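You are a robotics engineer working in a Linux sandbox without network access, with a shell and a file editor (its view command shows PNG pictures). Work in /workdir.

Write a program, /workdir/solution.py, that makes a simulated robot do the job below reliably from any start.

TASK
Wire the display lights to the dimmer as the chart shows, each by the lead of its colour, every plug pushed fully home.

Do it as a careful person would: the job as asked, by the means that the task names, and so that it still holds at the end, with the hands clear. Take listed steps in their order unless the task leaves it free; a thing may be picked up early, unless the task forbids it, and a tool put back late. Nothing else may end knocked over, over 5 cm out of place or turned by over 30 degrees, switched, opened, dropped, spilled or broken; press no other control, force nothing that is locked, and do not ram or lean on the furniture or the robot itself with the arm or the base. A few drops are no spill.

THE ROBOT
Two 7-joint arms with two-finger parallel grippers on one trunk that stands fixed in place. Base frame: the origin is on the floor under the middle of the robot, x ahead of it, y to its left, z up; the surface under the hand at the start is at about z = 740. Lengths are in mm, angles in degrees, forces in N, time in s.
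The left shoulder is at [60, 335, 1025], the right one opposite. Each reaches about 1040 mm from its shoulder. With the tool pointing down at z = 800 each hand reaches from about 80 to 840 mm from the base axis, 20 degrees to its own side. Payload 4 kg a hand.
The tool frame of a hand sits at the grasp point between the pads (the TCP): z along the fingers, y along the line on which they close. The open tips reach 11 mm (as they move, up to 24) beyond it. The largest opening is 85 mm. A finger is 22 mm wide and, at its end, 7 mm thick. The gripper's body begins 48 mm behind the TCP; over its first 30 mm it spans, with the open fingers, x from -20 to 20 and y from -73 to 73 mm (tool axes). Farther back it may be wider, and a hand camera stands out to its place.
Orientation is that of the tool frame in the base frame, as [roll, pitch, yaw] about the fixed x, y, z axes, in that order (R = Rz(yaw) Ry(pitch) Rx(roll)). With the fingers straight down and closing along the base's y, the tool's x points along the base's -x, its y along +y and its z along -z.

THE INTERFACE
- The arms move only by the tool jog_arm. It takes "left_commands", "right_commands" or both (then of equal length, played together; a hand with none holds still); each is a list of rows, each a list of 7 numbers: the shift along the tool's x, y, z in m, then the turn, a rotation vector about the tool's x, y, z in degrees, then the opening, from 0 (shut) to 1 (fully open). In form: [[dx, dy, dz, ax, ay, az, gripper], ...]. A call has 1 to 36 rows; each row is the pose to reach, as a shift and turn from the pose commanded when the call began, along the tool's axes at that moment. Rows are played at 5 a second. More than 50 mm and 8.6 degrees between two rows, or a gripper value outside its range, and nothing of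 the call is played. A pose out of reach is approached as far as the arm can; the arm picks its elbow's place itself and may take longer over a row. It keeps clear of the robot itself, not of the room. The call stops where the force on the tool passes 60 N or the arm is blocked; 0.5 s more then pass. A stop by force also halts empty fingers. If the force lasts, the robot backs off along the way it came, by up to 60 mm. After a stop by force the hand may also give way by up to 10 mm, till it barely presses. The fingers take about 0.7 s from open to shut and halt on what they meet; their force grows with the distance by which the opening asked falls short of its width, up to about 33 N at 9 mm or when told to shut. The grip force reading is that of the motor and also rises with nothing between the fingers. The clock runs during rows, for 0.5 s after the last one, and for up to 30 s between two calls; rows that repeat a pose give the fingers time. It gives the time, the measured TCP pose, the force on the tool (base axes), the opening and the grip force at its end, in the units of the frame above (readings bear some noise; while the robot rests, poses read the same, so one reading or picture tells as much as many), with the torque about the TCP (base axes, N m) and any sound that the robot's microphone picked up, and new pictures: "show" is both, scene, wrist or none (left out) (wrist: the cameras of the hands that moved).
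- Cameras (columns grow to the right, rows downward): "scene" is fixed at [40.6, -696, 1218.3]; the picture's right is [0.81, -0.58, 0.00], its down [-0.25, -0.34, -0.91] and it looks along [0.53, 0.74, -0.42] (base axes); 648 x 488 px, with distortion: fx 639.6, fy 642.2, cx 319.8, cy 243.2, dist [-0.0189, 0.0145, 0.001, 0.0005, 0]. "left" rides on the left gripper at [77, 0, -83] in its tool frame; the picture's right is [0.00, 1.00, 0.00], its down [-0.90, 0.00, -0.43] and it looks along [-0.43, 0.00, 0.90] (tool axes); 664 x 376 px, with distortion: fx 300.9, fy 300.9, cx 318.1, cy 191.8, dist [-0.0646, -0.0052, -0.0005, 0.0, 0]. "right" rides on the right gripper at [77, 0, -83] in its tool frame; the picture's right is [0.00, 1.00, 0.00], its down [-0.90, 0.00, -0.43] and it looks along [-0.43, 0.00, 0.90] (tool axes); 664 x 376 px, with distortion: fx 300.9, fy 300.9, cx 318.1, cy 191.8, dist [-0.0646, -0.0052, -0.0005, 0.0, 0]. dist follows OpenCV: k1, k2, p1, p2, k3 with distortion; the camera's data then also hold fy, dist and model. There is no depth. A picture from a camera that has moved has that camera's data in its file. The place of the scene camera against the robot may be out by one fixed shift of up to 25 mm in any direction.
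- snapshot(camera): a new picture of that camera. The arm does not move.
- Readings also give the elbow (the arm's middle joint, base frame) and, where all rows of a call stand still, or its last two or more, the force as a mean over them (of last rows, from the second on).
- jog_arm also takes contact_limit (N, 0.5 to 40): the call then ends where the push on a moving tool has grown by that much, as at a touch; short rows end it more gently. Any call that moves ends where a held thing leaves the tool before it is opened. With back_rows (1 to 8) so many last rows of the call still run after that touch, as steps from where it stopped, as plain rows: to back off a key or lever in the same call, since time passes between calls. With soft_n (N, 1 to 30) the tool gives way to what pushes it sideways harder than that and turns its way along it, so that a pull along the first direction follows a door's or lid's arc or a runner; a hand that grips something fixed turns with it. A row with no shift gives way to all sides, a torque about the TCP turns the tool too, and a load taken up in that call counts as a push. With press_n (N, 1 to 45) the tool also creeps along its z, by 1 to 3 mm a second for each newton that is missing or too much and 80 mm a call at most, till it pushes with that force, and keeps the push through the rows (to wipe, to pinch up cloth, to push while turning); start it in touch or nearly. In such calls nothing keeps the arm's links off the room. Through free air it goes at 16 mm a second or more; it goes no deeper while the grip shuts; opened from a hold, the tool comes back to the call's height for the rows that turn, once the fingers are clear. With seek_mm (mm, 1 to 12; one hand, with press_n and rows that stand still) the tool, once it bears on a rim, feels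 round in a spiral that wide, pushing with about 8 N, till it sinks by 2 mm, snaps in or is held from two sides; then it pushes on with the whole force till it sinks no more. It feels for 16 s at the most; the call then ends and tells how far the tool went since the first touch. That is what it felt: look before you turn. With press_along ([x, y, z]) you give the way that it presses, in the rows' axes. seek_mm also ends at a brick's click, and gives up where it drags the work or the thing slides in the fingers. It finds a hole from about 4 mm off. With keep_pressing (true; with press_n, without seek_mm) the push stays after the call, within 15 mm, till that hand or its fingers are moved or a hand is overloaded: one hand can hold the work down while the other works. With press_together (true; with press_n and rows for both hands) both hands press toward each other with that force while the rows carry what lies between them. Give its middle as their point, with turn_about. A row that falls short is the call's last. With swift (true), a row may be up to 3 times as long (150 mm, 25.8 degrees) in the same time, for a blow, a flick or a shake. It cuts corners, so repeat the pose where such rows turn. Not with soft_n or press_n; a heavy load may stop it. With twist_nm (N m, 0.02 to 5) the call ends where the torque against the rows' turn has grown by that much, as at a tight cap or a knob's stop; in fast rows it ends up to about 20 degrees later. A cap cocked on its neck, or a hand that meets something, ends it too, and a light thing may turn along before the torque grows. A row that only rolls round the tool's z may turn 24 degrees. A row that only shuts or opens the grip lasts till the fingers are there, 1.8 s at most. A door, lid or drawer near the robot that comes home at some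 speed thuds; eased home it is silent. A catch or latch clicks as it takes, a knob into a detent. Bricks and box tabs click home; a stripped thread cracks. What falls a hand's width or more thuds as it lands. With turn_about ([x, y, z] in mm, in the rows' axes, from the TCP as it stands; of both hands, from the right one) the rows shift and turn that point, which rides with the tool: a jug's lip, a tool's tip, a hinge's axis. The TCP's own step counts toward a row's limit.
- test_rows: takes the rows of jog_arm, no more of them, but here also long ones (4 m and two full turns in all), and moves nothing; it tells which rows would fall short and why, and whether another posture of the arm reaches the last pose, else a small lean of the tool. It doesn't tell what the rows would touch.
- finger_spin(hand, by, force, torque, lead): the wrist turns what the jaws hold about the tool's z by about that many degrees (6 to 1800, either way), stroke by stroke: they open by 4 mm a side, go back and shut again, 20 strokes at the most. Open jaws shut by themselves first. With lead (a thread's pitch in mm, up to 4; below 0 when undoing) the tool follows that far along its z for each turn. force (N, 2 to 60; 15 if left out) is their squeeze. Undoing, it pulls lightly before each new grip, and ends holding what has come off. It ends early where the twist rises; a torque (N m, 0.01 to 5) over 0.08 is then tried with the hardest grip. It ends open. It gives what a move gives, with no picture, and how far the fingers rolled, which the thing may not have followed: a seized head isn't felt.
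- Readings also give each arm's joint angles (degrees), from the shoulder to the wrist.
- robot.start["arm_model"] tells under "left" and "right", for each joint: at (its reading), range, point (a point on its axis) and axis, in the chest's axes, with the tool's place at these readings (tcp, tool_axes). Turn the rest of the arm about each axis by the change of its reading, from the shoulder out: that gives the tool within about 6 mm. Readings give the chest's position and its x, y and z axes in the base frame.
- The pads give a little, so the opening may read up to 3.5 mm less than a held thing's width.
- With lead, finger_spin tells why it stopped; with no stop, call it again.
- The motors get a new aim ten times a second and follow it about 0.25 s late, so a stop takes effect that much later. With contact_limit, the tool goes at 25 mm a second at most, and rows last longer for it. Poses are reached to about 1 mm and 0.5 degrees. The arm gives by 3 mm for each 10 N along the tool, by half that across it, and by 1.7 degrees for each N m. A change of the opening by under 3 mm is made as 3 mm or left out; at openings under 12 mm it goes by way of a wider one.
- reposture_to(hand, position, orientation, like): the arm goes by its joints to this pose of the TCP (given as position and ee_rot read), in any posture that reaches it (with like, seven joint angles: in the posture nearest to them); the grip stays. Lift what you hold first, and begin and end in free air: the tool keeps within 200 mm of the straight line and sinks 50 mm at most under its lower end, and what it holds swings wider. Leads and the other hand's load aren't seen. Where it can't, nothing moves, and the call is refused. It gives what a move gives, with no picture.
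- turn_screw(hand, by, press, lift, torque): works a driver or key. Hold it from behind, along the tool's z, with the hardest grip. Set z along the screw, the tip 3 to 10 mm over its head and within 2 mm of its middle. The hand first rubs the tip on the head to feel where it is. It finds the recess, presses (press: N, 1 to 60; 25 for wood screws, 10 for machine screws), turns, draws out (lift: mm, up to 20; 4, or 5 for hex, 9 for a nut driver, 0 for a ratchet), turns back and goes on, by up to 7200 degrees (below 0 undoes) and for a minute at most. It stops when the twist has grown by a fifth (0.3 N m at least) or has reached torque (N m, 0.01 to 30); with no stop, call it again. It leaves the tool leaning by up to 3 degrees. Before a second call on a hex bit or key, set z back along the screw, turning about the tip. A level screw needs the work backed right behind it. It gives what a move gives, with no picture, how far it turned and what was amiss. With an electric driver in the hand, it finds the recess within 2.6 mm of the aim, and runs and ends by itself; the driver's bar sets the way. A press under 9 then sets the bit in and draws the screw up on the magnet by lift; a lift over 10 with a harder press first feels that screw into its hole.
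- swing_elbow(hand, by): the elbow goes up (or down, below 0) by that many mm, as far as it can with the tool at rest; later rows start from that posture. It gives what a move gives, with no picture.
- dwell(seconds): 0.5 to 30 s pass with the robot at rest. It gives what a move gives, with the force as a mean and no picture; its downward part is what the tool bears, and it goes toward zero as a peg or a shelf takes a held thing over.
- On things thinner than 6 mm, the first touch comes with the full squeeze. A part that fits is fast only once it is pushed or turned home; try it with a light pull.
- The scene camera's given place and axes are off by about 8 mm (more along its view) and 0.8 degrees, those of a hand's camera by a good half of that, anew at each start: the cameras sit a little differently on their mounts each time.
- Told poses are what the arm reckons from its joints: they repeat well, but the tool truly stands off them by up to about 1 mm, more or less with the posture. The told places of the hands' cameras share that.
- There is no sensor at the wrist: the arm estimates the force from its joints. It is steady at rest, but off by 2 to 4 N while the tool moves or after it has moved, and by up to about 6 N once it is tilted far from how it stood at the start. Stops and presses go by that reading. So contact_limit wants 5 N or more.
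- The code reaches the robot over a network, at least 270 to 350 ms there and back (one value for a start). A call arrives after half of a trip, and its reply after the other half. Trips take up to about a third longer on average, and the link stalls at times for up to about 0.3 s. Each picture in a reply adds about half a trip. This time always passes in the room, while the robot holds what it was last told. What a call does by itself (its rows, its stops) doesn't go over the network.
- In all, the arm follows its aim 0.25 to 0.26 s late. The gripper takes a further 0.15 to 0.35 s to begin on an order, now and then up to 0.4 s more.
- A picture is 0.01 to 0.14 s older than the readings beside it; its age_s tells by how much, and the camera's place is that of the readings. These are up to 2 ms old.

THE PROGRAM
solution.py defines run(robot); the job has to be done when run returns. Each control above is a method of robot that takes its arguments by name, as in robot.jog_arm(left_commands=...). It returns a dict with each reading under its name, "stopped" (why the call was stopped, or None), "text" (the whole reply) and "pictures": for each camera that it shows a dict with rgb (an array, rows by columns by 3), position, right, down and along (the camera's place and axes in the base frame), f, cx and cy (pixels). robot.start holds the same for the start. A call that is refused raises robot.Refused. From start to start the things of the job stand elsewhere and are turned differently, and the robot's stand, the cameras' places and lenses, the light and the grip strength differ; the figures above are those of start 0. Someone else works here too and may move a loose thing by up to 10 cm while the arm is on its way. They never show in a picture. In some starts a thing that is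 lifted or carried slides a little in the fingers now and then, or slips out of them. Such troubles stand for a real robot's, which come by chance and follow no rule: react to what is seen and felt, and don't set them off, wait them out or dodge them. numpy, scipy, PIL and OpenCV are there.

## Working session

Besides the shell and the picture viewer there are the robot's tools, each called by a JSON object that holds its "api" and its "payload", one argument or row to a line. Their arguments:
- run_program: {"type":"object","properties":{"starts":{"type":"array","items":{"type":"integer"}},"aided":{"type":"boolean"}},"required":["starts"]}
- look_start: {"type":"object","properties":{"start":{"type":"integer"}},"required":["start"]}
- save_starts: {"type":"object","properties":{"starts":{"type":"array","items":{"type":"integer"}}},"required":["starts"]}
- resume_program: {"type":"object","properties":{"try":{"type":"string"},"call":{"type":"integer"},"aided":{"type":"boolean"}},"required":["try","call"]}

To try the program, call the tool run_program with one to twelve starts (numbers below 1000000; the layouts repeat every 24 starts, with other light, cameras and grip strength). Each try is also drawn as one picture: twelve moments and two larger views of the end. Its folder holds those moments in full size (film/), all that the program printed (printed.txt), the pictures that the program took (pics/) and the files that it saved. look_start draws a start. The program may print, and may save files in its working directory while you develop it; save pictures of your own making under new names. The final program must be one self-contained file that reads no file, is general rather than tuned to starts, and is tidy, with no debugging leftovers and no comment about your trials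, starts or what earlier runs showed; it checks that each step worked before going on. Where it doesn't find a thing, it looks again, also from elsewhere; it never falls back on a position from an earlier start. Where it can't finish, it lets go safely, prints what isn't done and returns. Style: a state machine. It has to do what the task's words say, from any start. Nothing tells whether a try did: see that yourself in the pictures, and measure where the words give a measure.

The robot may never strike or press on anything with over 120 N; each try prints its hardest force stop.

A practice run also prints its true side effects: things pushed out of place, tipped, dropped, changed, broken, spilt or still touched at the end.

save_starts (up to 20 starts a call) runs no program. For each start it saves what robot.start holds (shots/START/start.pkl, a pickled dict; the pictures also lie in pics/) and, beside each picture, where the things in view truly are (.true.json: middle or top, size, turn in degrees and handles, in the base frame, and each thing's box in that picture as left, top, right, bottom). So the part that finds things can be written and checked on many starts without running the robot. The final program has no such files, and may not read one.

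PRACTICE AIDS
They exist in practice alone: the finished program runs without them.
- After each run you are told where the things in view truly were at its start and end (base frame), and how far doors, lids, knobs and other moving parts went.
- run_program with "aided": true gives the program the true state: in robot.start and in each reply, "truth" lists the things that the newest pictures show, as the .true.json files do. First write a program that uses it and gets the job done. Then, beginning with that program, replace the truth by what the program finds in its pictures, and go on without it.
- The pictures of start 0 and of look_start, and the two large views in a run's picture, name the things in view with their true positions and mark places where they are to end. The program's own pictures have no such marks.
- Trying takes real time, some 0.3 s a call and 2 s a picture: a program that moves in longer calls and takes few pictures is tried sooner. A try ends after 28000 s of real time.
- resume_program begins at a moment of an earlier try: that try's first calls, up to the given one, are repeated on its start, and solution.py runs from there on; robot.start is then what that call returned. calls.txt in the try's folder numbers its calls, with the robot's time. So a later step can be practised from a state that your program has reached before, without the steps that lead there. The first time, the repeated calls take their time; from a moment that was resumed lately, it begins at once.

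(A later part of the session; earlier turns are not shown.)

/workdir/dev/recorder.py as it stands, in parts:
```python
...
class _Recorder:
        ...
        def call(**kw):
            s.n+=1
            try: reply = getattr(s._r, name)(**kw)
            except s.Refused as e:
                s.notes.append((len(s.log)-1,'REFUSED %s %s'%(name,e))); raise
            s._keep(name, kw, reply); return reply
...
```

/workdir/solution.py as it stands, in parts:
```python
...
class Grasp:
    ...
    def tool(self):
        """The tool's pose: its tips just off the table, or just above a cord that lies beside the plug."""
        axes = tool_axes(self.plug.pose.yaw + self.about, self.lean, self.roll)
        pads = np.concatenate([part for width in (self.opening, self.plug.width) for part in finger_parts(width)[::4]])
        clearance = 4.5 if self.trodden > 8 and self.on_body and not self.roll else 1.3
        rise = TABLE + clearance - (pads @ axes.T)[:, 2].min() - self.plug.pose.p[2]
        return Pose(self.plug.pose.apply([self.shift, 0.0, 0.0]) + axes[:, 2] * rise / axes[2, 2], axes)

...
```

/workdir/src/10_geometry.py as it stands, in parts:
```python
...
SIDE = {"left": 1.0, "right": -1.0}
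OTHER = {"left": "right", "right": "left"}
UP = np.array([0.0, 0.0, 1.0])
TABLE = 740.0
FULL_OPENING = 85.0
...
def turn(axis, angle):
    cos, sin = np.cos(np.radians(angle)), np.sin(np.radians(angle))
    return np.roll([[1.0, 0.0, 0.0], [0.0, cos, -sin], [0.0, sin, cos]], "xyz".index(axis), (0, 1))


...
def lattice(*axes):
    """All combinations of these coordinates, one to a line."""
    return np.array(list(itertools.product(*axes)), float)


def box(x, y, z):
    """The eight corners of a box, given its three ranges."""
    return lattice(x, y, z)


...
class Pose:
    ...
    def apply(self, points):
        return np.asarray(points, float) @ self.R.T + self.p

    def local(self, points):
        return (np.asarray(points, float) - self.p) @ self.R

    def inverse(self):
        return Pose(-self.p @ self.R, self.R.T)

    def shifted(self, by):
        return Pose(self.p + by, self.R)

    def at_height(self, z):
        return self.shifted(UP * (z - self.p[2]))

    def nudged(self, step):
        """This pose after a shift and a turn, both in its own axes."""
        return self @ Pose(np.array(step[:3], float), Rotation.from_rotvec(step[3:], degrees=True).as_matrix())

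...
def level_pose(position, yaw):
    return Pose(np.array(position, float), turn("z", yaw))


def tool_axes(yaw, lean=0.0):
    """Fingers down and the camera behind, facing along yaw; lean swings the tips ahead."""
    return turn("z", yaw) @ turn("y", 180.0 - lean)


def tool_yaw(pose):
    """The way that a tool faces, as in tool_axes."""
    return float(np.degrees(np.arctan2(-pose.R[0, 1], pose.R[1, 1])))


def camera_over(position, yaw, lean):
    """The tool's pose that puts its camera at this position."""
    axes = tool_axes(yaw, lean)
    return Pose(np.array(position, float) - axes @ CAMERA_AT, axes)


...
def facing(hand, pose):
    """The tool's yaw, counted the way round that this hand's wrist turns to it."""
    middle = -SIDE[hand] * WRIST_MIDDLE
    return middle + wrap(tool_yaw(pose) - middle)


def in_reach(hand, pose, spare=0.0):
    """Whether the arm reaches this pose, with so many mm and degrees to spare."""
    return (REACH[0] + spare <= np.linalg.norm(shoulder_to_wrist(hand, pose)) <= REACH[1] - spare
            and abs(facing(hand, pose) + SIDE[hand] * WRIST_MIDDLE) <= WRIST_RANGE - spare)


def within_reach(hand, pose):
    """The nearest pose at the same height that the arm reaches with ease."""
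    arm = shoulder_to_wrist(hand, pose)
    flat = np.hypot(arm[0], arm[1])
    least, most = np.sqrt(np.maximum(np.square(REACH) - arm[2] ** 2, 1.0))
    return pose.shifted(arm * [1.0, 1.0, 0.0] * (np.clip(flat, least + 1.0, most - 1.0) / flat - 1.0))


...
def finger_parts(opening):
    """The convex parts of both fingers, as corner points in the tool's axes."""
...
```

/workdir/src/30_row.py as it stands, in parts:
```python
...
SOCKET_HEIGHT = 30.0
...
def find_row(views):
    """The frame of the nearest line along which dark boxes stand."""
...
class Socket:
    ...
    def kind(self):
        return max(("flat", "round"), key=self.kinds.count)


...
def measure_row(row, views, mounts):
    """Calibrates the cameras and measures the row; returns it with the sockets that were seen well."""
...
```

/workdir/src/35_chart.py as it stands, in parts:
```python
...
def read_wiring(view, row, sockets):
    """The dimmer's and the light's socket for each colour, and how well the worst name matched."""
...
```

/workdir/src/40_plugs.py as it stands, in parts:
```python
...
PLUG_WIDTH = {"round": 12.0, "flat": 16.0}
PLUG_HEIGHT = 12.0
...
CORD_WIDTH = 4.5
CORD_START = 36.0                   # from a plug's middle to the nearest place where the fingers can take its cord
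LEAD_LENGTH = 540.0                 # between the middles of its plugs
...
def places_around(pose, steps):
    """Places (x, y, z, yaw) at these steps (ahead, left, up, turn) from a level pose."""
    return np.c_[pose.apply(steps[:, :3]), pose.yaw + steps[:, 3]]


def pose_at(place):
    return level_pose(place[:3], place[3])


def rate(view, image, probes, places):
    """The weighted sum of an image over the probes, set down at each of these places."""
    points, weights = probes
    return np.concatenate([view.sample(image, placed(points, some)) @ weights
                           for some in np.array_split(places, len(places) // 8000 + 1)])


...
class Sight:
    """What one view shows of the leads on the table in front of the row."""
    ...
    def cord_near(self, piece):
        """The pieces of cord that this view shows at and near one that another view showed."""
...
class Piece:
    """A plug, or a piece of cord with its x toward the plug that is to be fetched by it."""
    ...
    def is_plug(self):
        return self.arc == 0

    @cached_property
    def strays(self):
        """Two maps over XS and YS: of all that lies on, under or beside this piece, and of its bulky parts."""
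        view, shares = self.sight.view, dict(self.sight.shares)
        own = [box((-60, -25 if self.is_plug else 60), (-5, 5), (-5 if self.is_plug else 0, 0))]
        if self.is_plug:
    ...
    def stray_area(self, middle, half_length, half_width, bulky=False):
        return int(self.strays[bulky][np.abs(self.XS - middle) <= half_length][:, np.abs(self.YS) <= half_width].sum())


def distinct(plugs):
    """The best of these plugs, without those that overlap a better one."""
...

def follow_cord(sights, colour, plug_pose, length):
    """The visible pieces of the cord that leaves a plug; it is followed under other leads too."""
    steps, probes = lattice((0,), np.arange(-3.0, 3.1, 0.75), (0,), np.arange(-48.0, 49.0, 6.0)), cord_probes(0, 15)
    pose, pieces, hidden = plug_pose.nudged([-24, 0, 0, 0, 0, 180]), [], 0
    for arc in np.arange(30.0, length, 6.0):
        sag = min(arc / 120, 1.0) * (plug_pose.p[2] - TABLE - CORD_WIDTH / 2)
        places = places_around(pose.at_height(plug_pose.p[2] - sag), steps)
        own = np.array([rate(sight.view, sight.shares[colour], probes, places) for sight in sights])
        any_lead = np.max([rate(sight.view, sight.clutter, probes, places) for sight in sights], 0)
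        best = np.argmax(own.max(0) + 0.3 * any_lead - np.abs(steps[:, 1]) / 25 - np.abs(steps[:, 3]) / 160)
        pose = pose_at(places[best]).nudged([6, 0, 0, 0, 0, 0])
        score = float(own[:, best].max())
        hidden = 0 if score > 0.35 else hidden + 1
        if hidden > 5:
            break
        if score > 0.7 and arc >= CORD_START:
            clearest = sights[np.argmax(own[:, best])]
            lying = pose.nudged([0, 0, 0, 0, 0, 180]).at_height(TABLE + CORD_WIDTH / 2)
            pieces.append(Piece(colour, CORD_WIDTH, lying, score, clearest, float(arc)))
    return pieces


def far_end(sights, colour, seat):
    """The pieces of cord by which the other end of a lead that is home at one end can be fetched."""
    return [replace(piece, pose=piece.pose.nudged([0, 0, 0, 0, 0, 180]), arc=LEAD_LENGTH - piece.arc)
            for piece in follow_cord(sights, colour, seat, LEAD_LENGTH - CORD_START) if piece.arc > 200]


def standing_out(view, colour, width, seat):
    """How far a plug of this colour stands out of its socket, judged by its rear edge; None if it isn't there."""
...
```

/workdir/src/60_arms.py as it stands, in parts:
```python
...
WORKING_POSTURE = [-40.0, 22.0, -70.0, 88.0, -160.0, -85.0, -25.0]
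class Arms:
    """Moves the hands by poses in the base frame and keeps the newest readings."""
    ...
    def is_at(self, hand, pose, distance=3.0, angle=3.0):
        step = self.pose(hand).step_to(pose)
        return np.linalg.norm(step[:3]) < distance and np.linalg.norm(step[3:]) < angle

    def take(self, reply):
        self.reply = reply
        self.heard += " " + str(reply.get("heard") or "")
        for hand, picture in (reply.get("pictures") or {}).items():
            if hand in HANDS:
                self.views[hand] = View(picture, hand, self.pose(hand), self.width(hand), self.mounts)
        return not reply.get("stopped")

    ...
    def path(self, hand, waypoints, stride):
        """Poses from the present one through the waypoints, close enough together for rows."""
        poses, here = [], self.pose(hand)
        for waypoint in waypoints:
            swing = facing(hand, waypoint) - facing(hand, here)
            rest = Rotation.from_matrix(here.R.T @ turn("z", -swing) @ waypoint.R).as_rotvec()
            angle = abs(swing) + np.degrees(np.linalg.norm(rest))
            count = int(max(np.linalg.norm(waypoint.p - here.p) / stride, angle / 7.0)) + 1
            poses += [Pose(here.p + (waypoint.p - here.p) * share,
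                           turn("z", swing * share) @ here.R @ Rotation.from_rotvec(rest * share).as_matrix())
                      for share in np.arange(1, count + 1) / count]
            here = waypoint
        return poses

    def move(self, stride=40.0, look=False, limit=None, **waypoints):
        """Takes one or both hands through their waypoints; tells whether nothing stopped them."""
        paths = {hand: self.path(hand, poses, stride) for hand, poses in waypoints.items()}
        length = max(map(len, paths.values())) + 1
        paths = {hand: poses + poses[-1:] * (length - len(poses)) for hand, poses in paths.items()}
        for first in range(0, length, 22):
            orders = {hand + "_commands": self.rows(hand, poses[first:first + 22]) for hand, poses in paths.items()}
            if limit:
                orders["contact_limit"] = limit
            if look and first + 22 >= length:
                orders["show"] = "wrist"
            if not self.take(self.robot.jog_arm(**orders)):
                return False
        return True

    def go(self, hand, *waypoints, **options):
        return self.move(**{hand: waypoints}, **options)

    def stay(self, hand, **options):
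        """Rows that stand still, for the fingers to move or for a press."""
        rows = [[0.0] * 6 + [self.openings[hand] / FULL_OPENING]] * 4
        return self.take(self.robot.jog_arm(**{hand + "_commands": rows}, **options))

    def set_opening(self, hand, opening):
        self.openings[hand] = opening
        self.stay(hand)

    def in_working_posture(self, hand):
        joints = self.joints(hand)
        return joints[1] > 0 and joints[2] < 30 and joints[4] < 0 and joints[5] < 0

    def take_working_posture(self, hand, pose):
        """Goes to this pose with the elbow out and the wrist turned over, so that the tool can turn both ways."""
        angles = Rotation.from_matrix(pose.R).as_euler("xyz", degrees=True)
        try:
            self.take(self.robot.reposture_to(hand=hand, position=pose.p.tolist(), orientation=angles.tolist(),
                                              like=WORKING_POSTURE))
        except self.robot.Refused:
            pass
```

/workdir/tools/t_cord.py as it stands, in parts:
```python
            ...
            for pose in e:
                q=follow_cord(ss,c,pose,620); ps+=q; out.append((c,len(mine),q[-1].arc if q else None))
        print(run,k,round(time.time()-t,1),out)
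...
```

```bash
cd /workdir && cat > src/50_planning.py <<'E'
# ---------------------------------------------------------------------------
# Planning of grasps, and of places at which to lay a plug down
# ---------------------------------------------------------------------------

GRIP_SHIFT = -4.0                   # at best the pads hold a plug this far ahead of its middle
CARRY_HEIGHT = 85.0                 # of a carried plug, above the table
TURNING_ROOM = 110.0                # a hand this far from the row can turn freely
TABLE_DEPTH = 290.0                 # a hand lays nothing down farther from the row


@lru_cache(maxsize=None)
def gripper_points(opening):
    """Points all over the fingers, the gripper's body and its camera, in the tool's axes."""
    parts = [*finger_parts(opening), box((-45, 45), (-45, 45), (-200, -80)), box((-62, 0), (-30, 30), (-200, -100)),
             box((40, 104), (-27, 27), (-125, -58))]
    points = [a + (b - a) * share for part in parts for a, b in itertools.combinations(part, 2)
              for share in np.linspace(0, 1, 5)]
    return np.unique(np.round(points), axis=0)


def gripper_is_clear(tool, opening, row, seated):
    """Whether the gripper keeps off the boxes, what stands on them, and the plugs that are home."""
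    x, y, z = row.local(tool.apply(gripper_points(opening))).T
    hits = ((x > -3) & (z < 64)) | ((x > 20) & (z < 225))
    for pose in seated:
        hits |= (x > -42) & (np.abs(y - row.local(pose.p)[1]) < 11) & (np.abs(z - SOCKET_HEIGHT) < 9)
    return not hits.any()


@dataclass(eq=False)
class Grasp:
    hand: str
    piece: Piece
    shift: float                    # along the piece, from its middle
    lean: float = 0.0
    about: float = 0.0              # 180 with the camera ahead of the piece

    @property
    def opening(self):
        return self.piece.width + (10.0 if self.piece.is_plug else 12.0)

    @cached_property
    def point(self):
        return self.piece.pose.apply([self.shift, 0.0, 0.0])

    @cached_property
    def plug_pose(self):
        """The plug that is moved. Held by its cord, it is taken to trail straight ahead of the fingers."""
        pose = self.piece.pose
        return pose.shifted(pose.R[:, 0] * min(self.piece.arc, 120.0) + UP * (PLUG_HEIGHT - self.piece.height) / 2)

    @cached_property
    def pinched(self):
        """The area of stray cord that would come between the pads."""
        return self.piece.stray_area(self.shift, 12, self.piece.width / 2 + (1.5 if self.piece.is_plug else 6.0))

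    @cached_property
    def trodden(self):
        """The area of stray cord under and between the fingers."""
        return self.piece.stray_area(self.shift, 13, self.opening / 2 + 9)

    @cached_property
    def tool(self):
        """The tool's pose: its tips just off the table, or just above a cord that lies beside the plug."""
        axes = tool_axes(self.piece.pose.yaw + self.about, self.lean)
        lowest = (finger_parts(self.piece.width)[0] @ axes.T)[:, 2].min()
        clearance = 4.5 if self.piece.is_plug and self.trodden > 8 else 1.3
        return Pose(self.point + axes[:, 2] * (clearance - self.piece.height / 2 - lowest) / axes[2, 2], axes)

    @property
    def is_in_reach(self):
        return in_reach(self.hand, self.tool) and in_reach(self.hand, self.tool.shifted(UP * CARRY_HEIGHT))

    def inserts(self, seat):
        """Whether a plug that is held like this can be pushed into this seat."""
        return (self.piece.is_plug and GRIP_SHIFT - 5 <= self.shift <= GRIP_SHIFT and self.lean >= 0
                and not self.about and self.pinched < 8
                and in_reach(self.hand, seat @ self.piece.pose.inverse() @ self.tool))

    @property
    def awkwardness(self):
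        hold = abs(self.shift - GRIP_SHIFT) / 25 if self.piece.is_plug else 0.5 + self.piece.arc / 70
        blocked = self.piece.stray_area(self.shift, 11, self.opening / 2 + 7, bulky=True) > 10
        return (hold + abs(self.lean) / 30 + self.about / 300 + self.pinched / 8 + self.trodden / 100 + 4.0 * blocked
                + 4.0 * max(0.8 - self.piece.score, 0.0))

    def likeness(self, other):
        """How much this grasp should be shunned because the other one has led to nothing."""
        distance = np.linalg.norm(other.point - self.point)
        if other.piece.colour != self.piece.colour or distance > 26:
            return 0.0
        return 0.8 + 1.0 * (distance < 8) + 0.6 * (other.hand == self.hand and other.about == self.about)


def grasps_of(piece):
    """All the ways of taking a piece that are worth a thought."""
    shifts = (GRIP_SHIFT, GRIP_SHIFT - 5, 4.0, 12.0, 18.0, -14.0, -18.0) if piece.is_plug else (0.0,)
    leans = (0.0, 10.0, 20.0, -15.0) if piece.is_plug else (0.0, 15.0, -15.0)
    return [Grasp(hand, piece, shift, lean, about)
            for hand in HANDS for shift in shifts for lean in leans for about in (0.0, 180.0)]


def is_handy(plug_pose, seat):
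    """Whether one of the hands can take a plug from this pose straight to its seat."""
    grips = [Pose(np.array([GRIP_SHIFT, 0.0, 0.0]), tool_axes(0.0, lean)).nudged([0, 0, -20, 0, 0, 0])
             for lean in (0.0, 10.0, 20.0)]
    return any(in_reach(hand, seat @ grip) and in_reach(hand, plug_pose @ grip, spare=35.0)
               for hand in HANDS for grip in grips)


def resting_places(now, arc, row, sockets, sights, anchors, used):
    """Poses at which to lay a held plug, the best first: near by, clear of other leads and within its lead's length.

    A plug that is held by its cord, `arc` behind it, only follows well when it is drawn straight back.
    """
    steps = lattice(np.arange(-240.0, -99.0, 20.0), np.arange(sockets[-1].along - 60, sockets[0].along + 61, 20.0),
                    (PLUG_HEIGHT / 2,), (0, 25, -25, 50, -50, 90, -90, 135, -135))
    places = places_around(row, steps + [0.0, 0.0, 0.0, now.yaw - row.yaw])
    around = lattice(np.arange(-28.0, 29.0, 3.0), np.arange(-27.0, 28.0, 3.0), (-3,))
    clutter = np.max([rate(sight.view, sight.clutter, (around, np.full(len(around), 9.0)), places)
                      for sight in sights], 0)
    moved = (places[:, :2] - now.p[:2]) @ [1, 1j] / np.exp(1j * np.radians(places[:, 3]))
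    costs = clutter / 30 + np.abs(moved) / 100 + np.abs(steps[:, 3]) / 60
    if arc:
        costs += (np.abs(moved.imag) + 2 * np.maximum(moved.real + 50, 0)) * arc / 3000
    costs += sum(10.0 * (np.linalg.norm(places[:, :3] - pose.p, axis=1) > 0.72 * LEAD_LENGTH) for pose in anchors)
    costs += sum(1.0 * (np.linalg.norm(places[:, :3] - pose.p, axis=1) < 30) for pose in used)
    return [pose_at(place) for place in places[np.argsort(costs)[:600]]]


E
python - <<'E'
p='/workdir/src/40_plugs.py'; s=open(p).read()
s=s.replace('''        return self.arc == 0

''','''        return self.arc == 0

    @property
    def height(self):
        return PLUG_HEIGHT if self.is_plug else CORD_WIDTH

''')
s=s.replace('''def follow_cord(sights, colour, plug_pose, length):
    """The visible pieces of the cord that leaves a plug; it is followed under other leads too."""
''','''def follow_cord(sights, plug, length):
    """The visible pieces of the cord that leaves a plug; it is followed under other leads too."""
''')
s=s.replace("plug_pose.nudged([-24","plug.pose.nudged([-24").replace("plug_pose.p[2]","plug.pose.p[2]").replace("sight.shares[colour], probes, places) for sight in sights])","sight.shares[plug.colour], probes, places) for sight in sights])")
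s=s.replace('''            clearest = sights[np.argmax(own[:, best])]
            lying = pose.nudged([0, 0, 0, 0, 0, 180]).at_height(TABLE + CORD_WIDTH / 2)
            pieces.append(Piece(colour, CORD_WIDTH, lying, score, clearest, float(arc)))
''','''            lying = pose.nudged([0, 0, 0, 0, 0, 180]).at_height(TABLE + CORD_WIDTH / 2)
            pieces.append(replace(plug, width=CORD_WIDTH, pose=lying, sight=sights[np.argmax(own[:, best])], arc=arc))
''')
s=s.replace('''    return [replace(piece, pose=piece.pose.nudged([0, 0, 0, 0, 0, 180]), arc=LEAD_LENGTH - piece.arc)
            for piece in follow_cord(sights, colour, seat, LEAD_LENGTH - CORD_START) if piece.arc > 200]
''','''    pieces = follow_cord(sights, Piece(colour, CORD_WIDTH, seat, 0.5, sights[0]), LEAD_LENGTH - CORD_START)
    return [replace(piece, pose=piece.pose.nudged([0, 0, 0, 0, 0, 180]), arc=LEAD_LENGTH - piece.arc)
            for piece in pieces[::-2] if piece.arc > 200]
''')
open(p,'w').write(s)
p='/workdir/src/60_arms.py'; s=open(p).read()
s=s.replace('''    def stay(self, hand, **options):''','''    def feel(self, hand, goal, force, stride):
        """Goes toward a pose until the tool meets something with this force, and leaves no push on it."""
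        if self.go(hand, goal, stride=stride, limit=force):
            here = self.pose(hand)
            if np.linalg.norm(here.p - goal.p) > 3.0:
                self.go(hand, here.shifted(here.p - goal.p))

    def stay(self, hand, **options):''')
s=s.replace('''    def take(self, reply):
        self.reply = reply
''','''    def call(self, control, **orders):
        """Calls one of the robot's controls; tells whether it ran to its end."""
        try:
            self.reply = reply = getattr(self.robot, control)(**orders)
        except self.robot.Refused:
            return False
''')
s=s.replace('self.take(self.robot.jog_arm(**orders))','self.call("jog_arm", **orders)')
s=s.replace('self.take(self.robot.jog_arm(**{hand + "_commands": rows}, **options))','self.call("jog_arm", **{hand + "_commands": rows}, **options)')
s=s.replace('''        try:
            self.take(self.robot.reposture_to(hand=hand, position=pose.p.tolist(), orientation=angles.tolist(),
                                              like=WORKING_POSTURE))
        except self.robot.Refused:
            pass
''','''        self.call("reposture_to", hand=hand, position=pose.p.tolist(), orientation=angles.tolist(), like=WORKING_POSTURE)
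''')
s=s.replace("angle / 7.0","angle / 7.8").replace("stride=40.0","stride=45.0")
open(p,'w').write(s)
E
cat > src/70_job.py <<'E'
# ---------------------------------------------------------------------------
# The job, as a state machine: each state is a method that returns the next.
# ---------------------------------------------------------------------------

TRAVEL_HEIGHT = TABLE + 225.0       # of an empty hand's TCP: above all that stands in the row
HOVER = 70.0                        # of the last look before a grasp, above it
SEATED = 14.0                       # from the row's front to the middle of a plug that is home
RUN_UP = 17.0                       # a push begins this far from home
TOUCH, SNAG = 8.0, 14.0             # forces at which the fingers have met something, and a carried lead is caught
PUSHES = (28.0, 40.0)
MOST_ROUNDS = 45


@dataclass(eq=False)
class Move:
    """What is to be done with one plug: put into its socket, or laid where it can be taken better."""
    grasp: Grasp
    socket: Socket
    direct: bool
    in_socket: bool = False         # it only needs another push
    held: Pose = None               # the plug, in the tool's axes
    width: float = 0.0              # of what the fingers shut on

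    @property
    def hand(self):
        return self.grasp.hand

    @property
    def on_edge(self):
        """Whether a flat plug was taken as it stood on its narrow side."""
        return self.grasp.piece.width > PLUG_HEIGHT and abs(self.width - PLUG_HEIGHT) < 1.3

    def tool_for(self, plug_pose):
        return plug_pose @ self.held.inverse()


class Job:
    def __init__(self, robot):
        self.arms = Arms(robot)
        self.row, self.row_views, self.sockets, self.wiring = None, [], [], {}
        self.sights, self.pieces, self.move, self.doubtful = [], [], None, {}
        self.tries, self.failed_grasps, self.used_places = Counter(), [], []

    def note(self, *words):
        getattr(self.arms.robot, "note", lambda *a: None)(*words)

    def run(self):
        state = self.take_posture
        while state:
            self.tries[state.__name__] += 1
            self.note("STATE", state.__name__)
            state = state()

    # ----- getting to know the room -----

    def take_posture(self):
        places = [(420, 300, 1080, 0), (450, 335, 1120, -20), (400, 250, 1060, -30), (380, 380, 1100, 20)]
        x, y, z, yaw = places[(self.tries["take_posture"] - 1) % len(places)]
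        poses = {hand: Pose(np.array([x, SIDE[hand] * y, z], float), tool_axes(SIDE[hand] * yaw)) for hand in HANDS}
        self.arms.move(**{hand: [pose] for hand, pose in poses.items()})
        for hand in HANDS:
            if not self.arms.in_working_posture(hand):
                self.arms.take_working_posture(hand, poses[hand])
        if all(map(self.arms.in_working_posture, HANDS)):
            return self.locate_row
        return self.take_posture if self.tries["take_posture"] < 8 else self.finish

    def locate_row(self):
        x, y, lean = [(360, 190, 12), (300, 250, 10), (440, 160, 15)][self.tries["locate_row"] - 1]
        self.arms.move(look=True, **{hand: [camera_over([x, SIDE[hand] * y, 1150], 0, lean)] for hand in HANDS})
        self.row = find_row(self.arms.views.values())
        if self.row:
            return self.measure_sockets
        return self.locate_row if self.tries["locate_row"] < 3 else self.finish

    def measure_sockets(self):
        again = self.tries["measure_sockets"] - 1
        distance, drop = 215 + 25 * again, 42 - 3 * again
        for hand in HANDS:
            side = SIDE[hand]
            self.park(OTHER[hand])
            for along, yaw, lean in ((400, 0, 22), (280, 0, 22), (150, 0, 22), (130, -32, 18), (60, 32, 18), (10, 0, 10)):
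                aim = self.row.apply([0.0, side * (along + 45 * again), SOCKET_HEIGHT])
                yaw = self.row.yaw + side * yaw
                sight = turn("z", yaw) @ turn("y", drop + (22 - lean) * 0.8)[:, 0]
                self.row_views.append(self.look(hand, aim - distance * sight, yaw, lean))
        self.row, self.sockets = measure_row(self.row, self.row_views, self.arms.mounts)
        self.note("row", self.row.p.round(1), round(self.row.yaw, 2), [(s.kind[0], round(float(s.along), 1), len(s.sightings)) for s in self.sockets])
        if len(self.sockets) == 8:
            return self.read_chart
        return self.measure_sockets if again < 2 else self.finish

    def read_chart(self):
        views = [("right", -80, -30, 450, 28), ("left", -80, 30, 450, 28), ("right", -40, -110, 400, 35),
                 ("left", -40, 110, 400, 35), ("right", -130, 0, 400, 38), ("left", -130, 0, 500, 22)]
        hand, ahead, aside, height, lean = views[self.tries["read_chart"] - 1]
        self.park(OTHER[hand])
        view = self.look(hand, self.row.apply([ahead, self.middle + aside, height]), self.row.yaw, lean)
        wiring, match = read_wiring(view, self.row, self.sockets)
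        self.note("chart", round(match, 2), {c: [round(s.along - self.middle) for s in ss] for c, ss in wiring.items()})
        if match > 0.8 - 0.03 * (self.tries["read_chart"] - 1):
            self.wiring = wiring
            return self.survey
        return self.read_chart if self.tries["read_chart"] < len(views) else self.finish

    # ----- one plug after the other -----

    def survey(self):
        """Looks over the whole table with both hands, and from another place after each setback."""
        if all(socket.filled for socket in self.sockets):
            return self.inspect
        if self.tries["survey"] > MOST_ROUNDS:
            return self.finish
        back, apart = [(170, 175), (120, 210), (230, 165), (150, 290)][self.tries["setback"] % 4]
        self.arms.openings.update(left=FULL_OPENING, right=FULL_OPENING)
        self.arms.move(look=True, **{hand: [within_reach(hand, camera_over(
            self.row.apply([-back, self.middle + SIDE[hand] * apart, 350.0]), self.row.yaw, -5))] for hand in HANDS})
        self.sights = [Sight(self.arms.views[hand], self.row, self.seated(self.sockets)) for hand in HANDS]
        self.pieces = [piece for colour in self.wiring for piece in self.pieces_of(colour)]
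        self.note("plugs", " ".join("%s %d,%d,%d %.2f" % (p.colour[:3], *p.pose.p[:2], p.pose.yaw, p.score) for p in self.pieces if p.is_plug))
        return self.choose

    def choose(self):
        self.move = self.best_move(self.pieces)
        if self.move is None:
            self.tries["setback"] += 1
            return self.inspect
        self.tries["approach"] = 0
        return self.approach

    def approach(self):
        """Hovers over the piece and looks again: it may lie otherwise than it seemed, or have been moved."""
        arms, hand, piece = self.arms, self.move.hand, self.move.grasp.piece
        grasp = self.move.grasp
        self.note("move", hand, piece.colour, piece.pose.p[:2].round(), round(piece.pose.yaw), "arc", piece.arc, "shift", grasp.shift, "lean", grasp.lean, "about", grasp.about, "pin", grasp.pinched, "trod", grasp.trodden, "direct", self.move.direct, round(self.move.socket.along - self.middle))
        if not self.hover():
            return self.give_up_grasp
        sight = Sight(arms.views[hand], self.row, self.seated(self.sockets))
        if piece.is_plug:
            seen = [plug for plug in sight.plugs(piece.colour, piece.width)
                    if np.linalg.norm(plug.pose.p - piece.pose.p) < 30][:1]
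            seen += [part for plug in seen for part in follow_cord([sight], plug, 100.0)[::2]]
        else:
            seen = sight.cord_near(piece)
        self.note("seen", len(seen), [(p.pose.p.round(1).tolist(), round(p.pose.yaw, 1), round(p.score, 2)) for p in seen[:1]])
        move = self.best_move(seen, planned=self.move)
        if move is None:
            return self.give_up_grasp
        self.move = move
        leeway = (12.0 if move.direct else 24.0) * self.tries["approach"] ** 0.5
        if move.hand == hand and arms.is_at(hand, move.grasp.tool.shifted(UP * HOVER), leeway, leeway):
            return self.grip
        return self.approach if self.tries["approach"] < 3 else self.give_up_grasp

    def grip(self):
        arms, move = self.arms, self.move
        hand, grasp, tool = move.hand, move.grasp, move.grasp.tool
        arms.openings[hand] = grasp.opening
        arms.go(hand, tool.shifted(UP * 22))
        arms.feel(hand, tool, TOUCH, stride=4.5)
        self.note("grip", "arc", grasp.piece.arc, "shift", grasp.shift, "lean", grasp.lean, "pin", grasp.pinched, "trod", grasp.trodden, "direct", self.move.direct, "short", round(arms.pose(hand).p[2] - tool.p[2], 1))
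        if not arms.is_at(hand, tool, 4.5, 4.0):
            return self.give_up_grasp
        move.held = tool.at_height(arms.pose(hand).p[2]).inverse() @ grasp.plug_pose
        arms.set_opening(hand, 0.0)
        move.width = arms.width(hand)
        self.note("gripped", move.width)
        fits = abs(move.width - grasp.piece.width) < 1.3 if grasp.piece.is_plug else 2.0 < move.width < 6.0
        if move.in_socket:
            move.socket.filled = move.width > CORD_WIDTH + 3
        if not (fits or move.on_edge):
            arms.set_opening(hand, grasp.opening)
            return self.give_up_grasp
        move.direct = move.direct and fits
        return self.push if move.in_socket else self.lift

    def give_up_grasp(self):
        self.note("give up", self.arms.reply["stopped"])
        self.failed_grasps.append(self.move.grasp)
        self.tries["setback"] += 1
        for hand in HANDS:
            self.retreat(hand)
        return self.survey

    def lift(self):
        """Draws the plug out from under whatever lies on its front, and raises it clear of the other leads."""
        arms, move = self.arms, self.move
        grasp, start = move.grasp, arms.pose(move.hand)
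        draw = 15.0 if move.direct else 35.0 if grasp.shift <= 0 else 0.0
        drawn = start.shifted(UP * 5 - grasp.piece.pose.R[:, 0] * draw)
        if not gripper_is_clear(drawn, grasp.opening, self.row, self.seated(self.sockets)):
            drawn = start.shifted(UP * 5)
        lifted = self.off_the_row(drawn.shifted(UP * ((CARRY_HEIGHT if move.direct else 38.0) - 11.0)))
        if arms.go(move.hand, drawn, lifted, limit=SNAG) and self.is_holding() and move.direct:
            return self.carry
        return self.lay_down

    def carry(self):
        if self.arms.go(self.move.hand, self.before_socket(), limit=SNAG, look=True) and self.is_holding():
            self.tries["search"] = 0
            return self.align
        return self.lay_down

    def align(self):
        """Brings the plug down in front of its socket."""
        arms, hand = self.arms, self.move.hand
        if arms.go(hand, self.tool_at(45.0).shifted(UP * 12), self.tool_at(RUN_UP + 1), stride=20.0):
            arms.go(hand, self.tool_at(RUN_UP))
        return self.push if self.is_holding() and arms.is_at(hand, self.tool_at(RUN_UP)) else self.withdraw

    def push(self):
        """Pushes the plug in until it snaps home; harder if it has entered but not snapped."""
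        arms, hand = self.arms, self.move.hand
        arms.heard = ""
        for force in PUSHES:
            arms.feel(hand, self.tool_at(-force), force, stride=(self.gap() + force) / 20)
            self.note("pushed", force, "gap", round(self.gap(), 1), "off", self.row.R.T.dot(arms.pose(hand).p - self.tool_at(0).p).round(1), arms.heard.split(), arms.reply["stopped"] and arms.reply["stopped"][:30], arms.reply[hand + "_force"])
            if self.has_snapped() or self.gap() > 7.0 or not self.is_holding():
                break
        if self.has_snapped() or self.move.in_socket:
            self.move.socket.filled = True
            return self.release
        return self.search if self.is_holding() and not self.tries["search"] else self.withdraw

    def search(self):
        """Feels round for the socket's mouth with the plug's tip."""
        arms, hand = self.arms, self.move.hand
        arms.go(hand, self.tool_at(RUN_UP), stride=5.0)
        arms.feel(hand, self.tool_at(-5.0), 6.0, stride=2.0)
        arms.stay(hand, press_n=PUSHES[-1], press_along=(self.row.R[:, 0] @ arms.pose(hand).R).tolist(), seek_mm=5.0)
        self.note("sought", "gap", round(self.gap(), 1), "off", self.row.R.T.dot(arms.pose(hand).p - self.tool_at(0).p).round(1), arms.heard.split(), arms.reply["stopped"], arms.reply[hand + "_force"])
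        self.move.socket.filled = self.has_snapped()
        return self.release if self.move.socket.filled else self.withdraw

    def withdraw(self):
        arms, hand = self.arms, self.move.hand
        self.tries[hand, self.move.socket] += 1
        arms.go(hand, arms.pose(hand).shifted(-self.row.R[:, 0] * 30), stride=5.0)
        if self.is_holding():
            arms.go(hand, self.before_socket(), limit=SNAG)
        return self.lay_down

    def lay_down(self):
        """Lays the plug on a clear part of the table, from where it will be taken anew."""
        arms, move = self.arms, self.move
        hand = move.hand
        if arms.width(hand) < 1.5:
            self.note("lost", arms.width(hand), arms.reply["stopped"])
            return self.release
        self.note("lay", arms.width(hand), arms.reply["stopped"])
        place = self.resting_place()
        self.note("place", place.p.round(), round(place.yaw))
        self.failed_grasps.append(move.grasp)
        self.used_places.append(place)
        tool = move.tool_for(place)
        if not arms.go(hand, tool.at_height(arms.pose(hand).p[2]), limit=SNAG):
            tool = arms.pose(hand).at_height(tool.p[2])
        if move.on_edge and self.is_holding():
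            tool = self.rolled_over(tool)
            arms.go(hand, tool.shifted(UP * 25))
        arms.feel(hand, tool.shifted(UP * 0.5), TOUCH, stride=5.0)
        return self.release

    def release(self):
        arms, move = self.arms, self.move
        lost_at_socket = not self.is_holding() and self.gap() < 50.0
        arms.set_opening(move.hand, move.grasp.opening)
        self.retreat(move.hand)
        return self.inspect if lost_at_socket else self.survey

    # ----- the end -----

    def inspect(self):
        """Looks at all sockets from above, for plugs that stand out, are missing, or are there unknown to it."""
        self.doubtful = {}
        for hand, sockets in zip(HANDS, (self.sockets[:4], self.sockets[:3:-1])):
            self.park(OTHER[hand])
            self.arms.openings[hand] = FULL_OPENING
            for pair in (sockets[:2], sockets[2:]):
                along = np.mean([socket.along for socket in pair])
                view = self.look(hand, self.row.apply([-115.0, along, 270.0]), self.row.yaw, 5.0)
                for socket in pair:
                    colour, width, seat = self.colour_of(socket), PLUG_WIDTH[socket.kind], self.seat(socket)
                    out = standing_out(view, colour, width, seat)
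                    self.note("inspect", colour, socket.filled, out and round(out, 1))
                    if (out is None or out > 2.5) if socket.filled else out is not None:
                        pose = seat.nudged([-np.clip(out or 0.0, 0.0, 9.0), 0, 0, 0, 0, 0])
                        self.doubtful[socket] = Piece(colour, width, pose, 1.0, Sight(view, self.row, []))
            self.retreat(hand)
        if any(self.tries[socket] < 2 for socket in self.doubtful):
            return self.reseat
        return self.finish if all(socket.filled for socket in self.sockets) else self.survey

    def reseat(self):
        """Takes hold of a doubtful plug in its socket, to push it once more or to feel that it isn't there."""
        socket = min(self.doubtful, key=self.tries.__getitem__)
        self.tries[socket] += 1
        grasps = [Grasp(hand, self.doubtful[socket], GRIP_SHIFT, lean) for lean in (0.0, 10.0, 20.0) for hand in HANDS]
        grasp = max(grasps, key=lambda grasp: (grasp.is_in_reach, -grasp.lean, SIDE[grasp.hand] * grasp.point[1]))
        self.move = Move(grasp, socket, direct=True, in_socket=True)
        return self.grip if self.hover() else self.give_up_grasp

    def finish(self):
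        for hand in HANDS:
            self.park(hand)
        if not self.wiring:
            print("Not done: no lead is plugged in, as the sockets and the chart could not be made out.")
        for colour, sockets in self.wiring.items():
            for socket, name in zip(sockets, ("the dimmer", "its light")):
                if not socket.filled:
                    print(f"Not done: the {colour} lead is not plugged into {name}.")
                elif socket in self.doubtful:
                    print(f"Not sure: the {colour} lead was pushed into {name}, but does not look fully home.")

    # ----- sockets -----

    @property
    def middle(self):
        return np.mean([socket.along for socket in self.sockets])

    def colour_of(self, socket):
        return next(colour for colour, sockets in self.wiring.items() if socket in sockets)

    def seat(self, socket):
        """The pose of a plug that is home in this socket."""
        return self.row @ level_pose([-SEATED, socket.along, SOCKET_HEIGHT], 0.0)

    def seated(self, sockets):
        return [self.seat(socket) for socket in sockets if socket.filled]

    # ----- the hands -----

    def look(self, hand, position, yaw, lean):
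        self.arms.go(hand, within_reach(hand, camera_over(position, yaw, lean)), look=True)
        return self.arms.views[hand]

    def raised(self, hand, pose):
        return within_reach(hand, pose.at_height(max(pose.p[2], TRAVEL_HEIGHT)))

    def retreat(self, hand):
        """Draws a hand back along its fingers and up to the height at which it travels."""
        here = self.arms.pose(hand)
        if here.p[2] < TRAVEL_HEIGHT - 5:
            drawn = here.nudged([0, 0, -30, 0, 0, 0])
            self.arms.go(hand, drawn, self.raised(hand, Pose(drawn.p, tool_axes(tool_yaw(here)))))

    def park(self, hand):
        parking = Pose(np.array([330.0, SIDE[hand] * 440.0, 1030.0]), tool_axes(0.0))
        if not self.arms.is_at(hand, parking):
            self.retreat(hand)
            self.arms.go(hand, parking)

    def hover(self):
        """Brings the hand over the planned grasp and takes a picture; tells whether it got there."""
        arms, hand = self.arms, self.move.hand
        goal = self.move.grasp.tool.shifted(UP * HOVER)
        way = [goal]
        if not arms.is_at(hand, goal, 40.0, 25.0):
            self.park(OTHER[hand])
            way = [self.raised(hand, arms.pose(hand)), self.raised(hand, goal), goal]
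        arms.openings[hand] = self.move.grasp.opening
        return arms.go(hand, *way, look=True) and arms.is_at(hand, goal, 8.0, 5.0)

    def off_the_row(self, tool):
        """This pose of the tool, drawn back from the row as far as is safe for turning."""
        return tool.shifted(-self.row.R[:, 0] * max(self.row.local(tool.p)[0] + TURNING_ROOM, 0.0))

    # ----- the held plug -----

    def is_holding(self):
        return abs(self.arms.width(self.move.hand) - self.move.width) < 2.0

    def tool_at(self, gap):
        """The tool's pose that has the held plug in line with its socket, this far from home."""
        return self.move.tool_for(self.seat(self.move.socket).shifted(-self.row.R[:, 0] * gap))

    def before_socket(self):
        return self.off_the_row(self.tool_at(0.0).shifted(UP * (CARRY_HEIGHT - SOCKET_HEIGHT)))

    def gap(self):
        return float((self.tool_at(0.0).p - self.arms.pose(self.move.hand).p) @ self.row.R[:, 0])

    def has_snapped(self):
        return "snap" in self.arms.heard and self.gap() < 12.0

    def resting_place(self):
        """The best place that the hand can lay its plug at, if possible one that leads straight to the socket."""
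        move, here = self.move, self.arms.pose(self.move.hand)
        now, seated = here @ move.held, self.seated(self.sockets)
        anchors = self.seated(self.wiring[move.grasp.piece.colour])
        fallback = None
        for place in resting_places(now, move.grasp.piece.arc, self.row, self.sockets, self.sights, anchors, self.used_places):
            tool = move.tool_for(place)
            if (-TABLE_DEPTH < self.row.local(tool.p)[0] < 10 - TURNING_ROOM and in_reach(move.hand, tool)
                    and abs(facing(move.hand, tool) - facing(move.hand, here)) < 140
                    and gripper_is_clear(tool, move.grasp.opening, self.row, seated)):
                if is_handy(place, self.seat(move.socket)):
                    return place
                fallback = fallback or place
        return fallback or level_pose([*now.p[:2], TABLE + PLUG_HEIGHT / 2], now.yaw)

    def rolled_over(self, tool):
        """This pose of the tool, rolled so far that a plug on its narrow side tips onto a broad one."""
        self.tries["roll"] += 1
        plug = tool @ self.move.held
        tool = self.move.tool_for(plug.nudged([0, 0, 0, 45.0 * (-1) ** self.tries["roll"], 0, 0]))
        return tool.shifted(UP * (TABLE + 2.0 - tool.apply(gripper_points(self.move.grasp.opening))[:, 2].min()))

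    # ----- choosing -----

    def pieces_of(self, colour):
        """The loose plugs of a lead, and the pieces of its cord by which they can be fetched."""
        sockets = self.wiring[colour]
        home = self.seated(sockets)
        if len(home) == 2:
            return []
        plugs = distinct(plug for sight in self.sights for plug in sight.plugs(colour, PLUG_WIDTH[sockets[0].kind]))
        plugs = plugs[:2 - len(home)]
        return (plugs + [piece for plug in plugs for piece in follow_cord(self.sights, plug, 180.0)[::2]]
                + [piece for seat in home for piece in far_end(self.sights, colour, seat)])

    def best_move(self, pieces, planned=None):
        """The cheapest move with any of these pieces that the gripper has room for."""
        moves = [Move(grasp, socket, grasp.inserts(self.seat(socket)))
                 for piece in pieces for grasp in grasps_of(piece) if grasp.is_in_reach
                 for socket in ([planned.socket] if planned else self.wiring[piece.colour]) if not socket.filled]
        moves.sort(key=lambda move: self.cost(move) + (self.detour(move, planned) if planned else self.delay(move)))
        seated = self.seated(self.sockets)
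        return next((move for move in moves if gripper_is_clear(move.grasp.tool, move.grasp.opening, self.row, seated)), None)

    def cost(self, move):
        misses = 0.5 * min(self.tries[move.hand, move.socket], 2)
        return move.grasp.awkwardness + sum(map(move.grasp.likeness, self.failed_grasps)) + (misses if move.direct else 1.5)

    def detour(self, move, planned):
        """The cost of changing a plan when the hand is already over the piece."""
        return (0.5 * (move.hand != planned.hand) + 0.5 * (move.grasp.about != planned.grasp.about)
                + np.linalg.norm(move.grasp.point - planned.grasp.point) / 80)

    def delay(self, move):
        """Plugs near the row go first, before other cords come to lie on them, and a lead that is begun is finished."""
        piece = move.grasp.piece
        begun = self.move is not None and self.move.grasp.piece.colour == piece.colour
        return -self.row.local(move.grasp.plug_pose.p)[0] / 70 - 1.0 * begun + 1.0 * self.would_curl(piece, move.socket)

    def would_curl(self, plug, socket):
        """Whether the lead would get a loop in it: it lies smoothly if its left plug goes to its left socket."""
        plugs = [piece for piece in self.pieces if piece.is_plug and piece.colour == plug.colour]
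        if len(plugs) != 2 or plug not in plugs:
            return False
        mate = next(other for other in plugs if other is not plug)
        mate_socket = next(other for other in self.wiring[plug.colour] if other is not socket)
        leftward = plug.pose.R[:, 1] + mate.pose.R[:, 1]
        return ((plug.pose.p - mate.pose.p) @ leftward > 0) != (socket.along > mate_socket.along)


def run(robot):
    Job(robot).run()

E
sed -i 's/q=follow_cord(ss,c,pose,620)/q=follow_cord(ss,Piece(c,W[c],pose,1,ss[0]),620)/' tools/t_cord.py; python tools/t_cord.py 012_start0:19,76,136 012_start21:197
```

```text
012_start0 19 1.2 [('red', 0, np.float64(540.0)), ('black', 0, np.float64(540.0)), ('blue', 0, np.float64(540.0)), ('yellow', 0, np.float64(546.0))]
012_start0 76 0.9 [('red', 2, np.float64(528.0)), ('black', 0, np.float64(546.0)), ('blue', 1, np.float64(534.0)), ('yellow', 1, np.float64(258.0))]
012_start0 136 1.1 [('red', 2, np.float64(552.0)), ('black', 0, np.float64(552.0)), ('blue', 2, np.float64(540.0)), ('yellow', 2, np.float64(510.0))]
012_start21 197 0.6 [('red', 2, np.float64(186.0)), ('black', 2, np.float64(270.0)), ('blue', 2, np.float64(372.0)), ('yellow', 1, np.float64(558.0))]
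```

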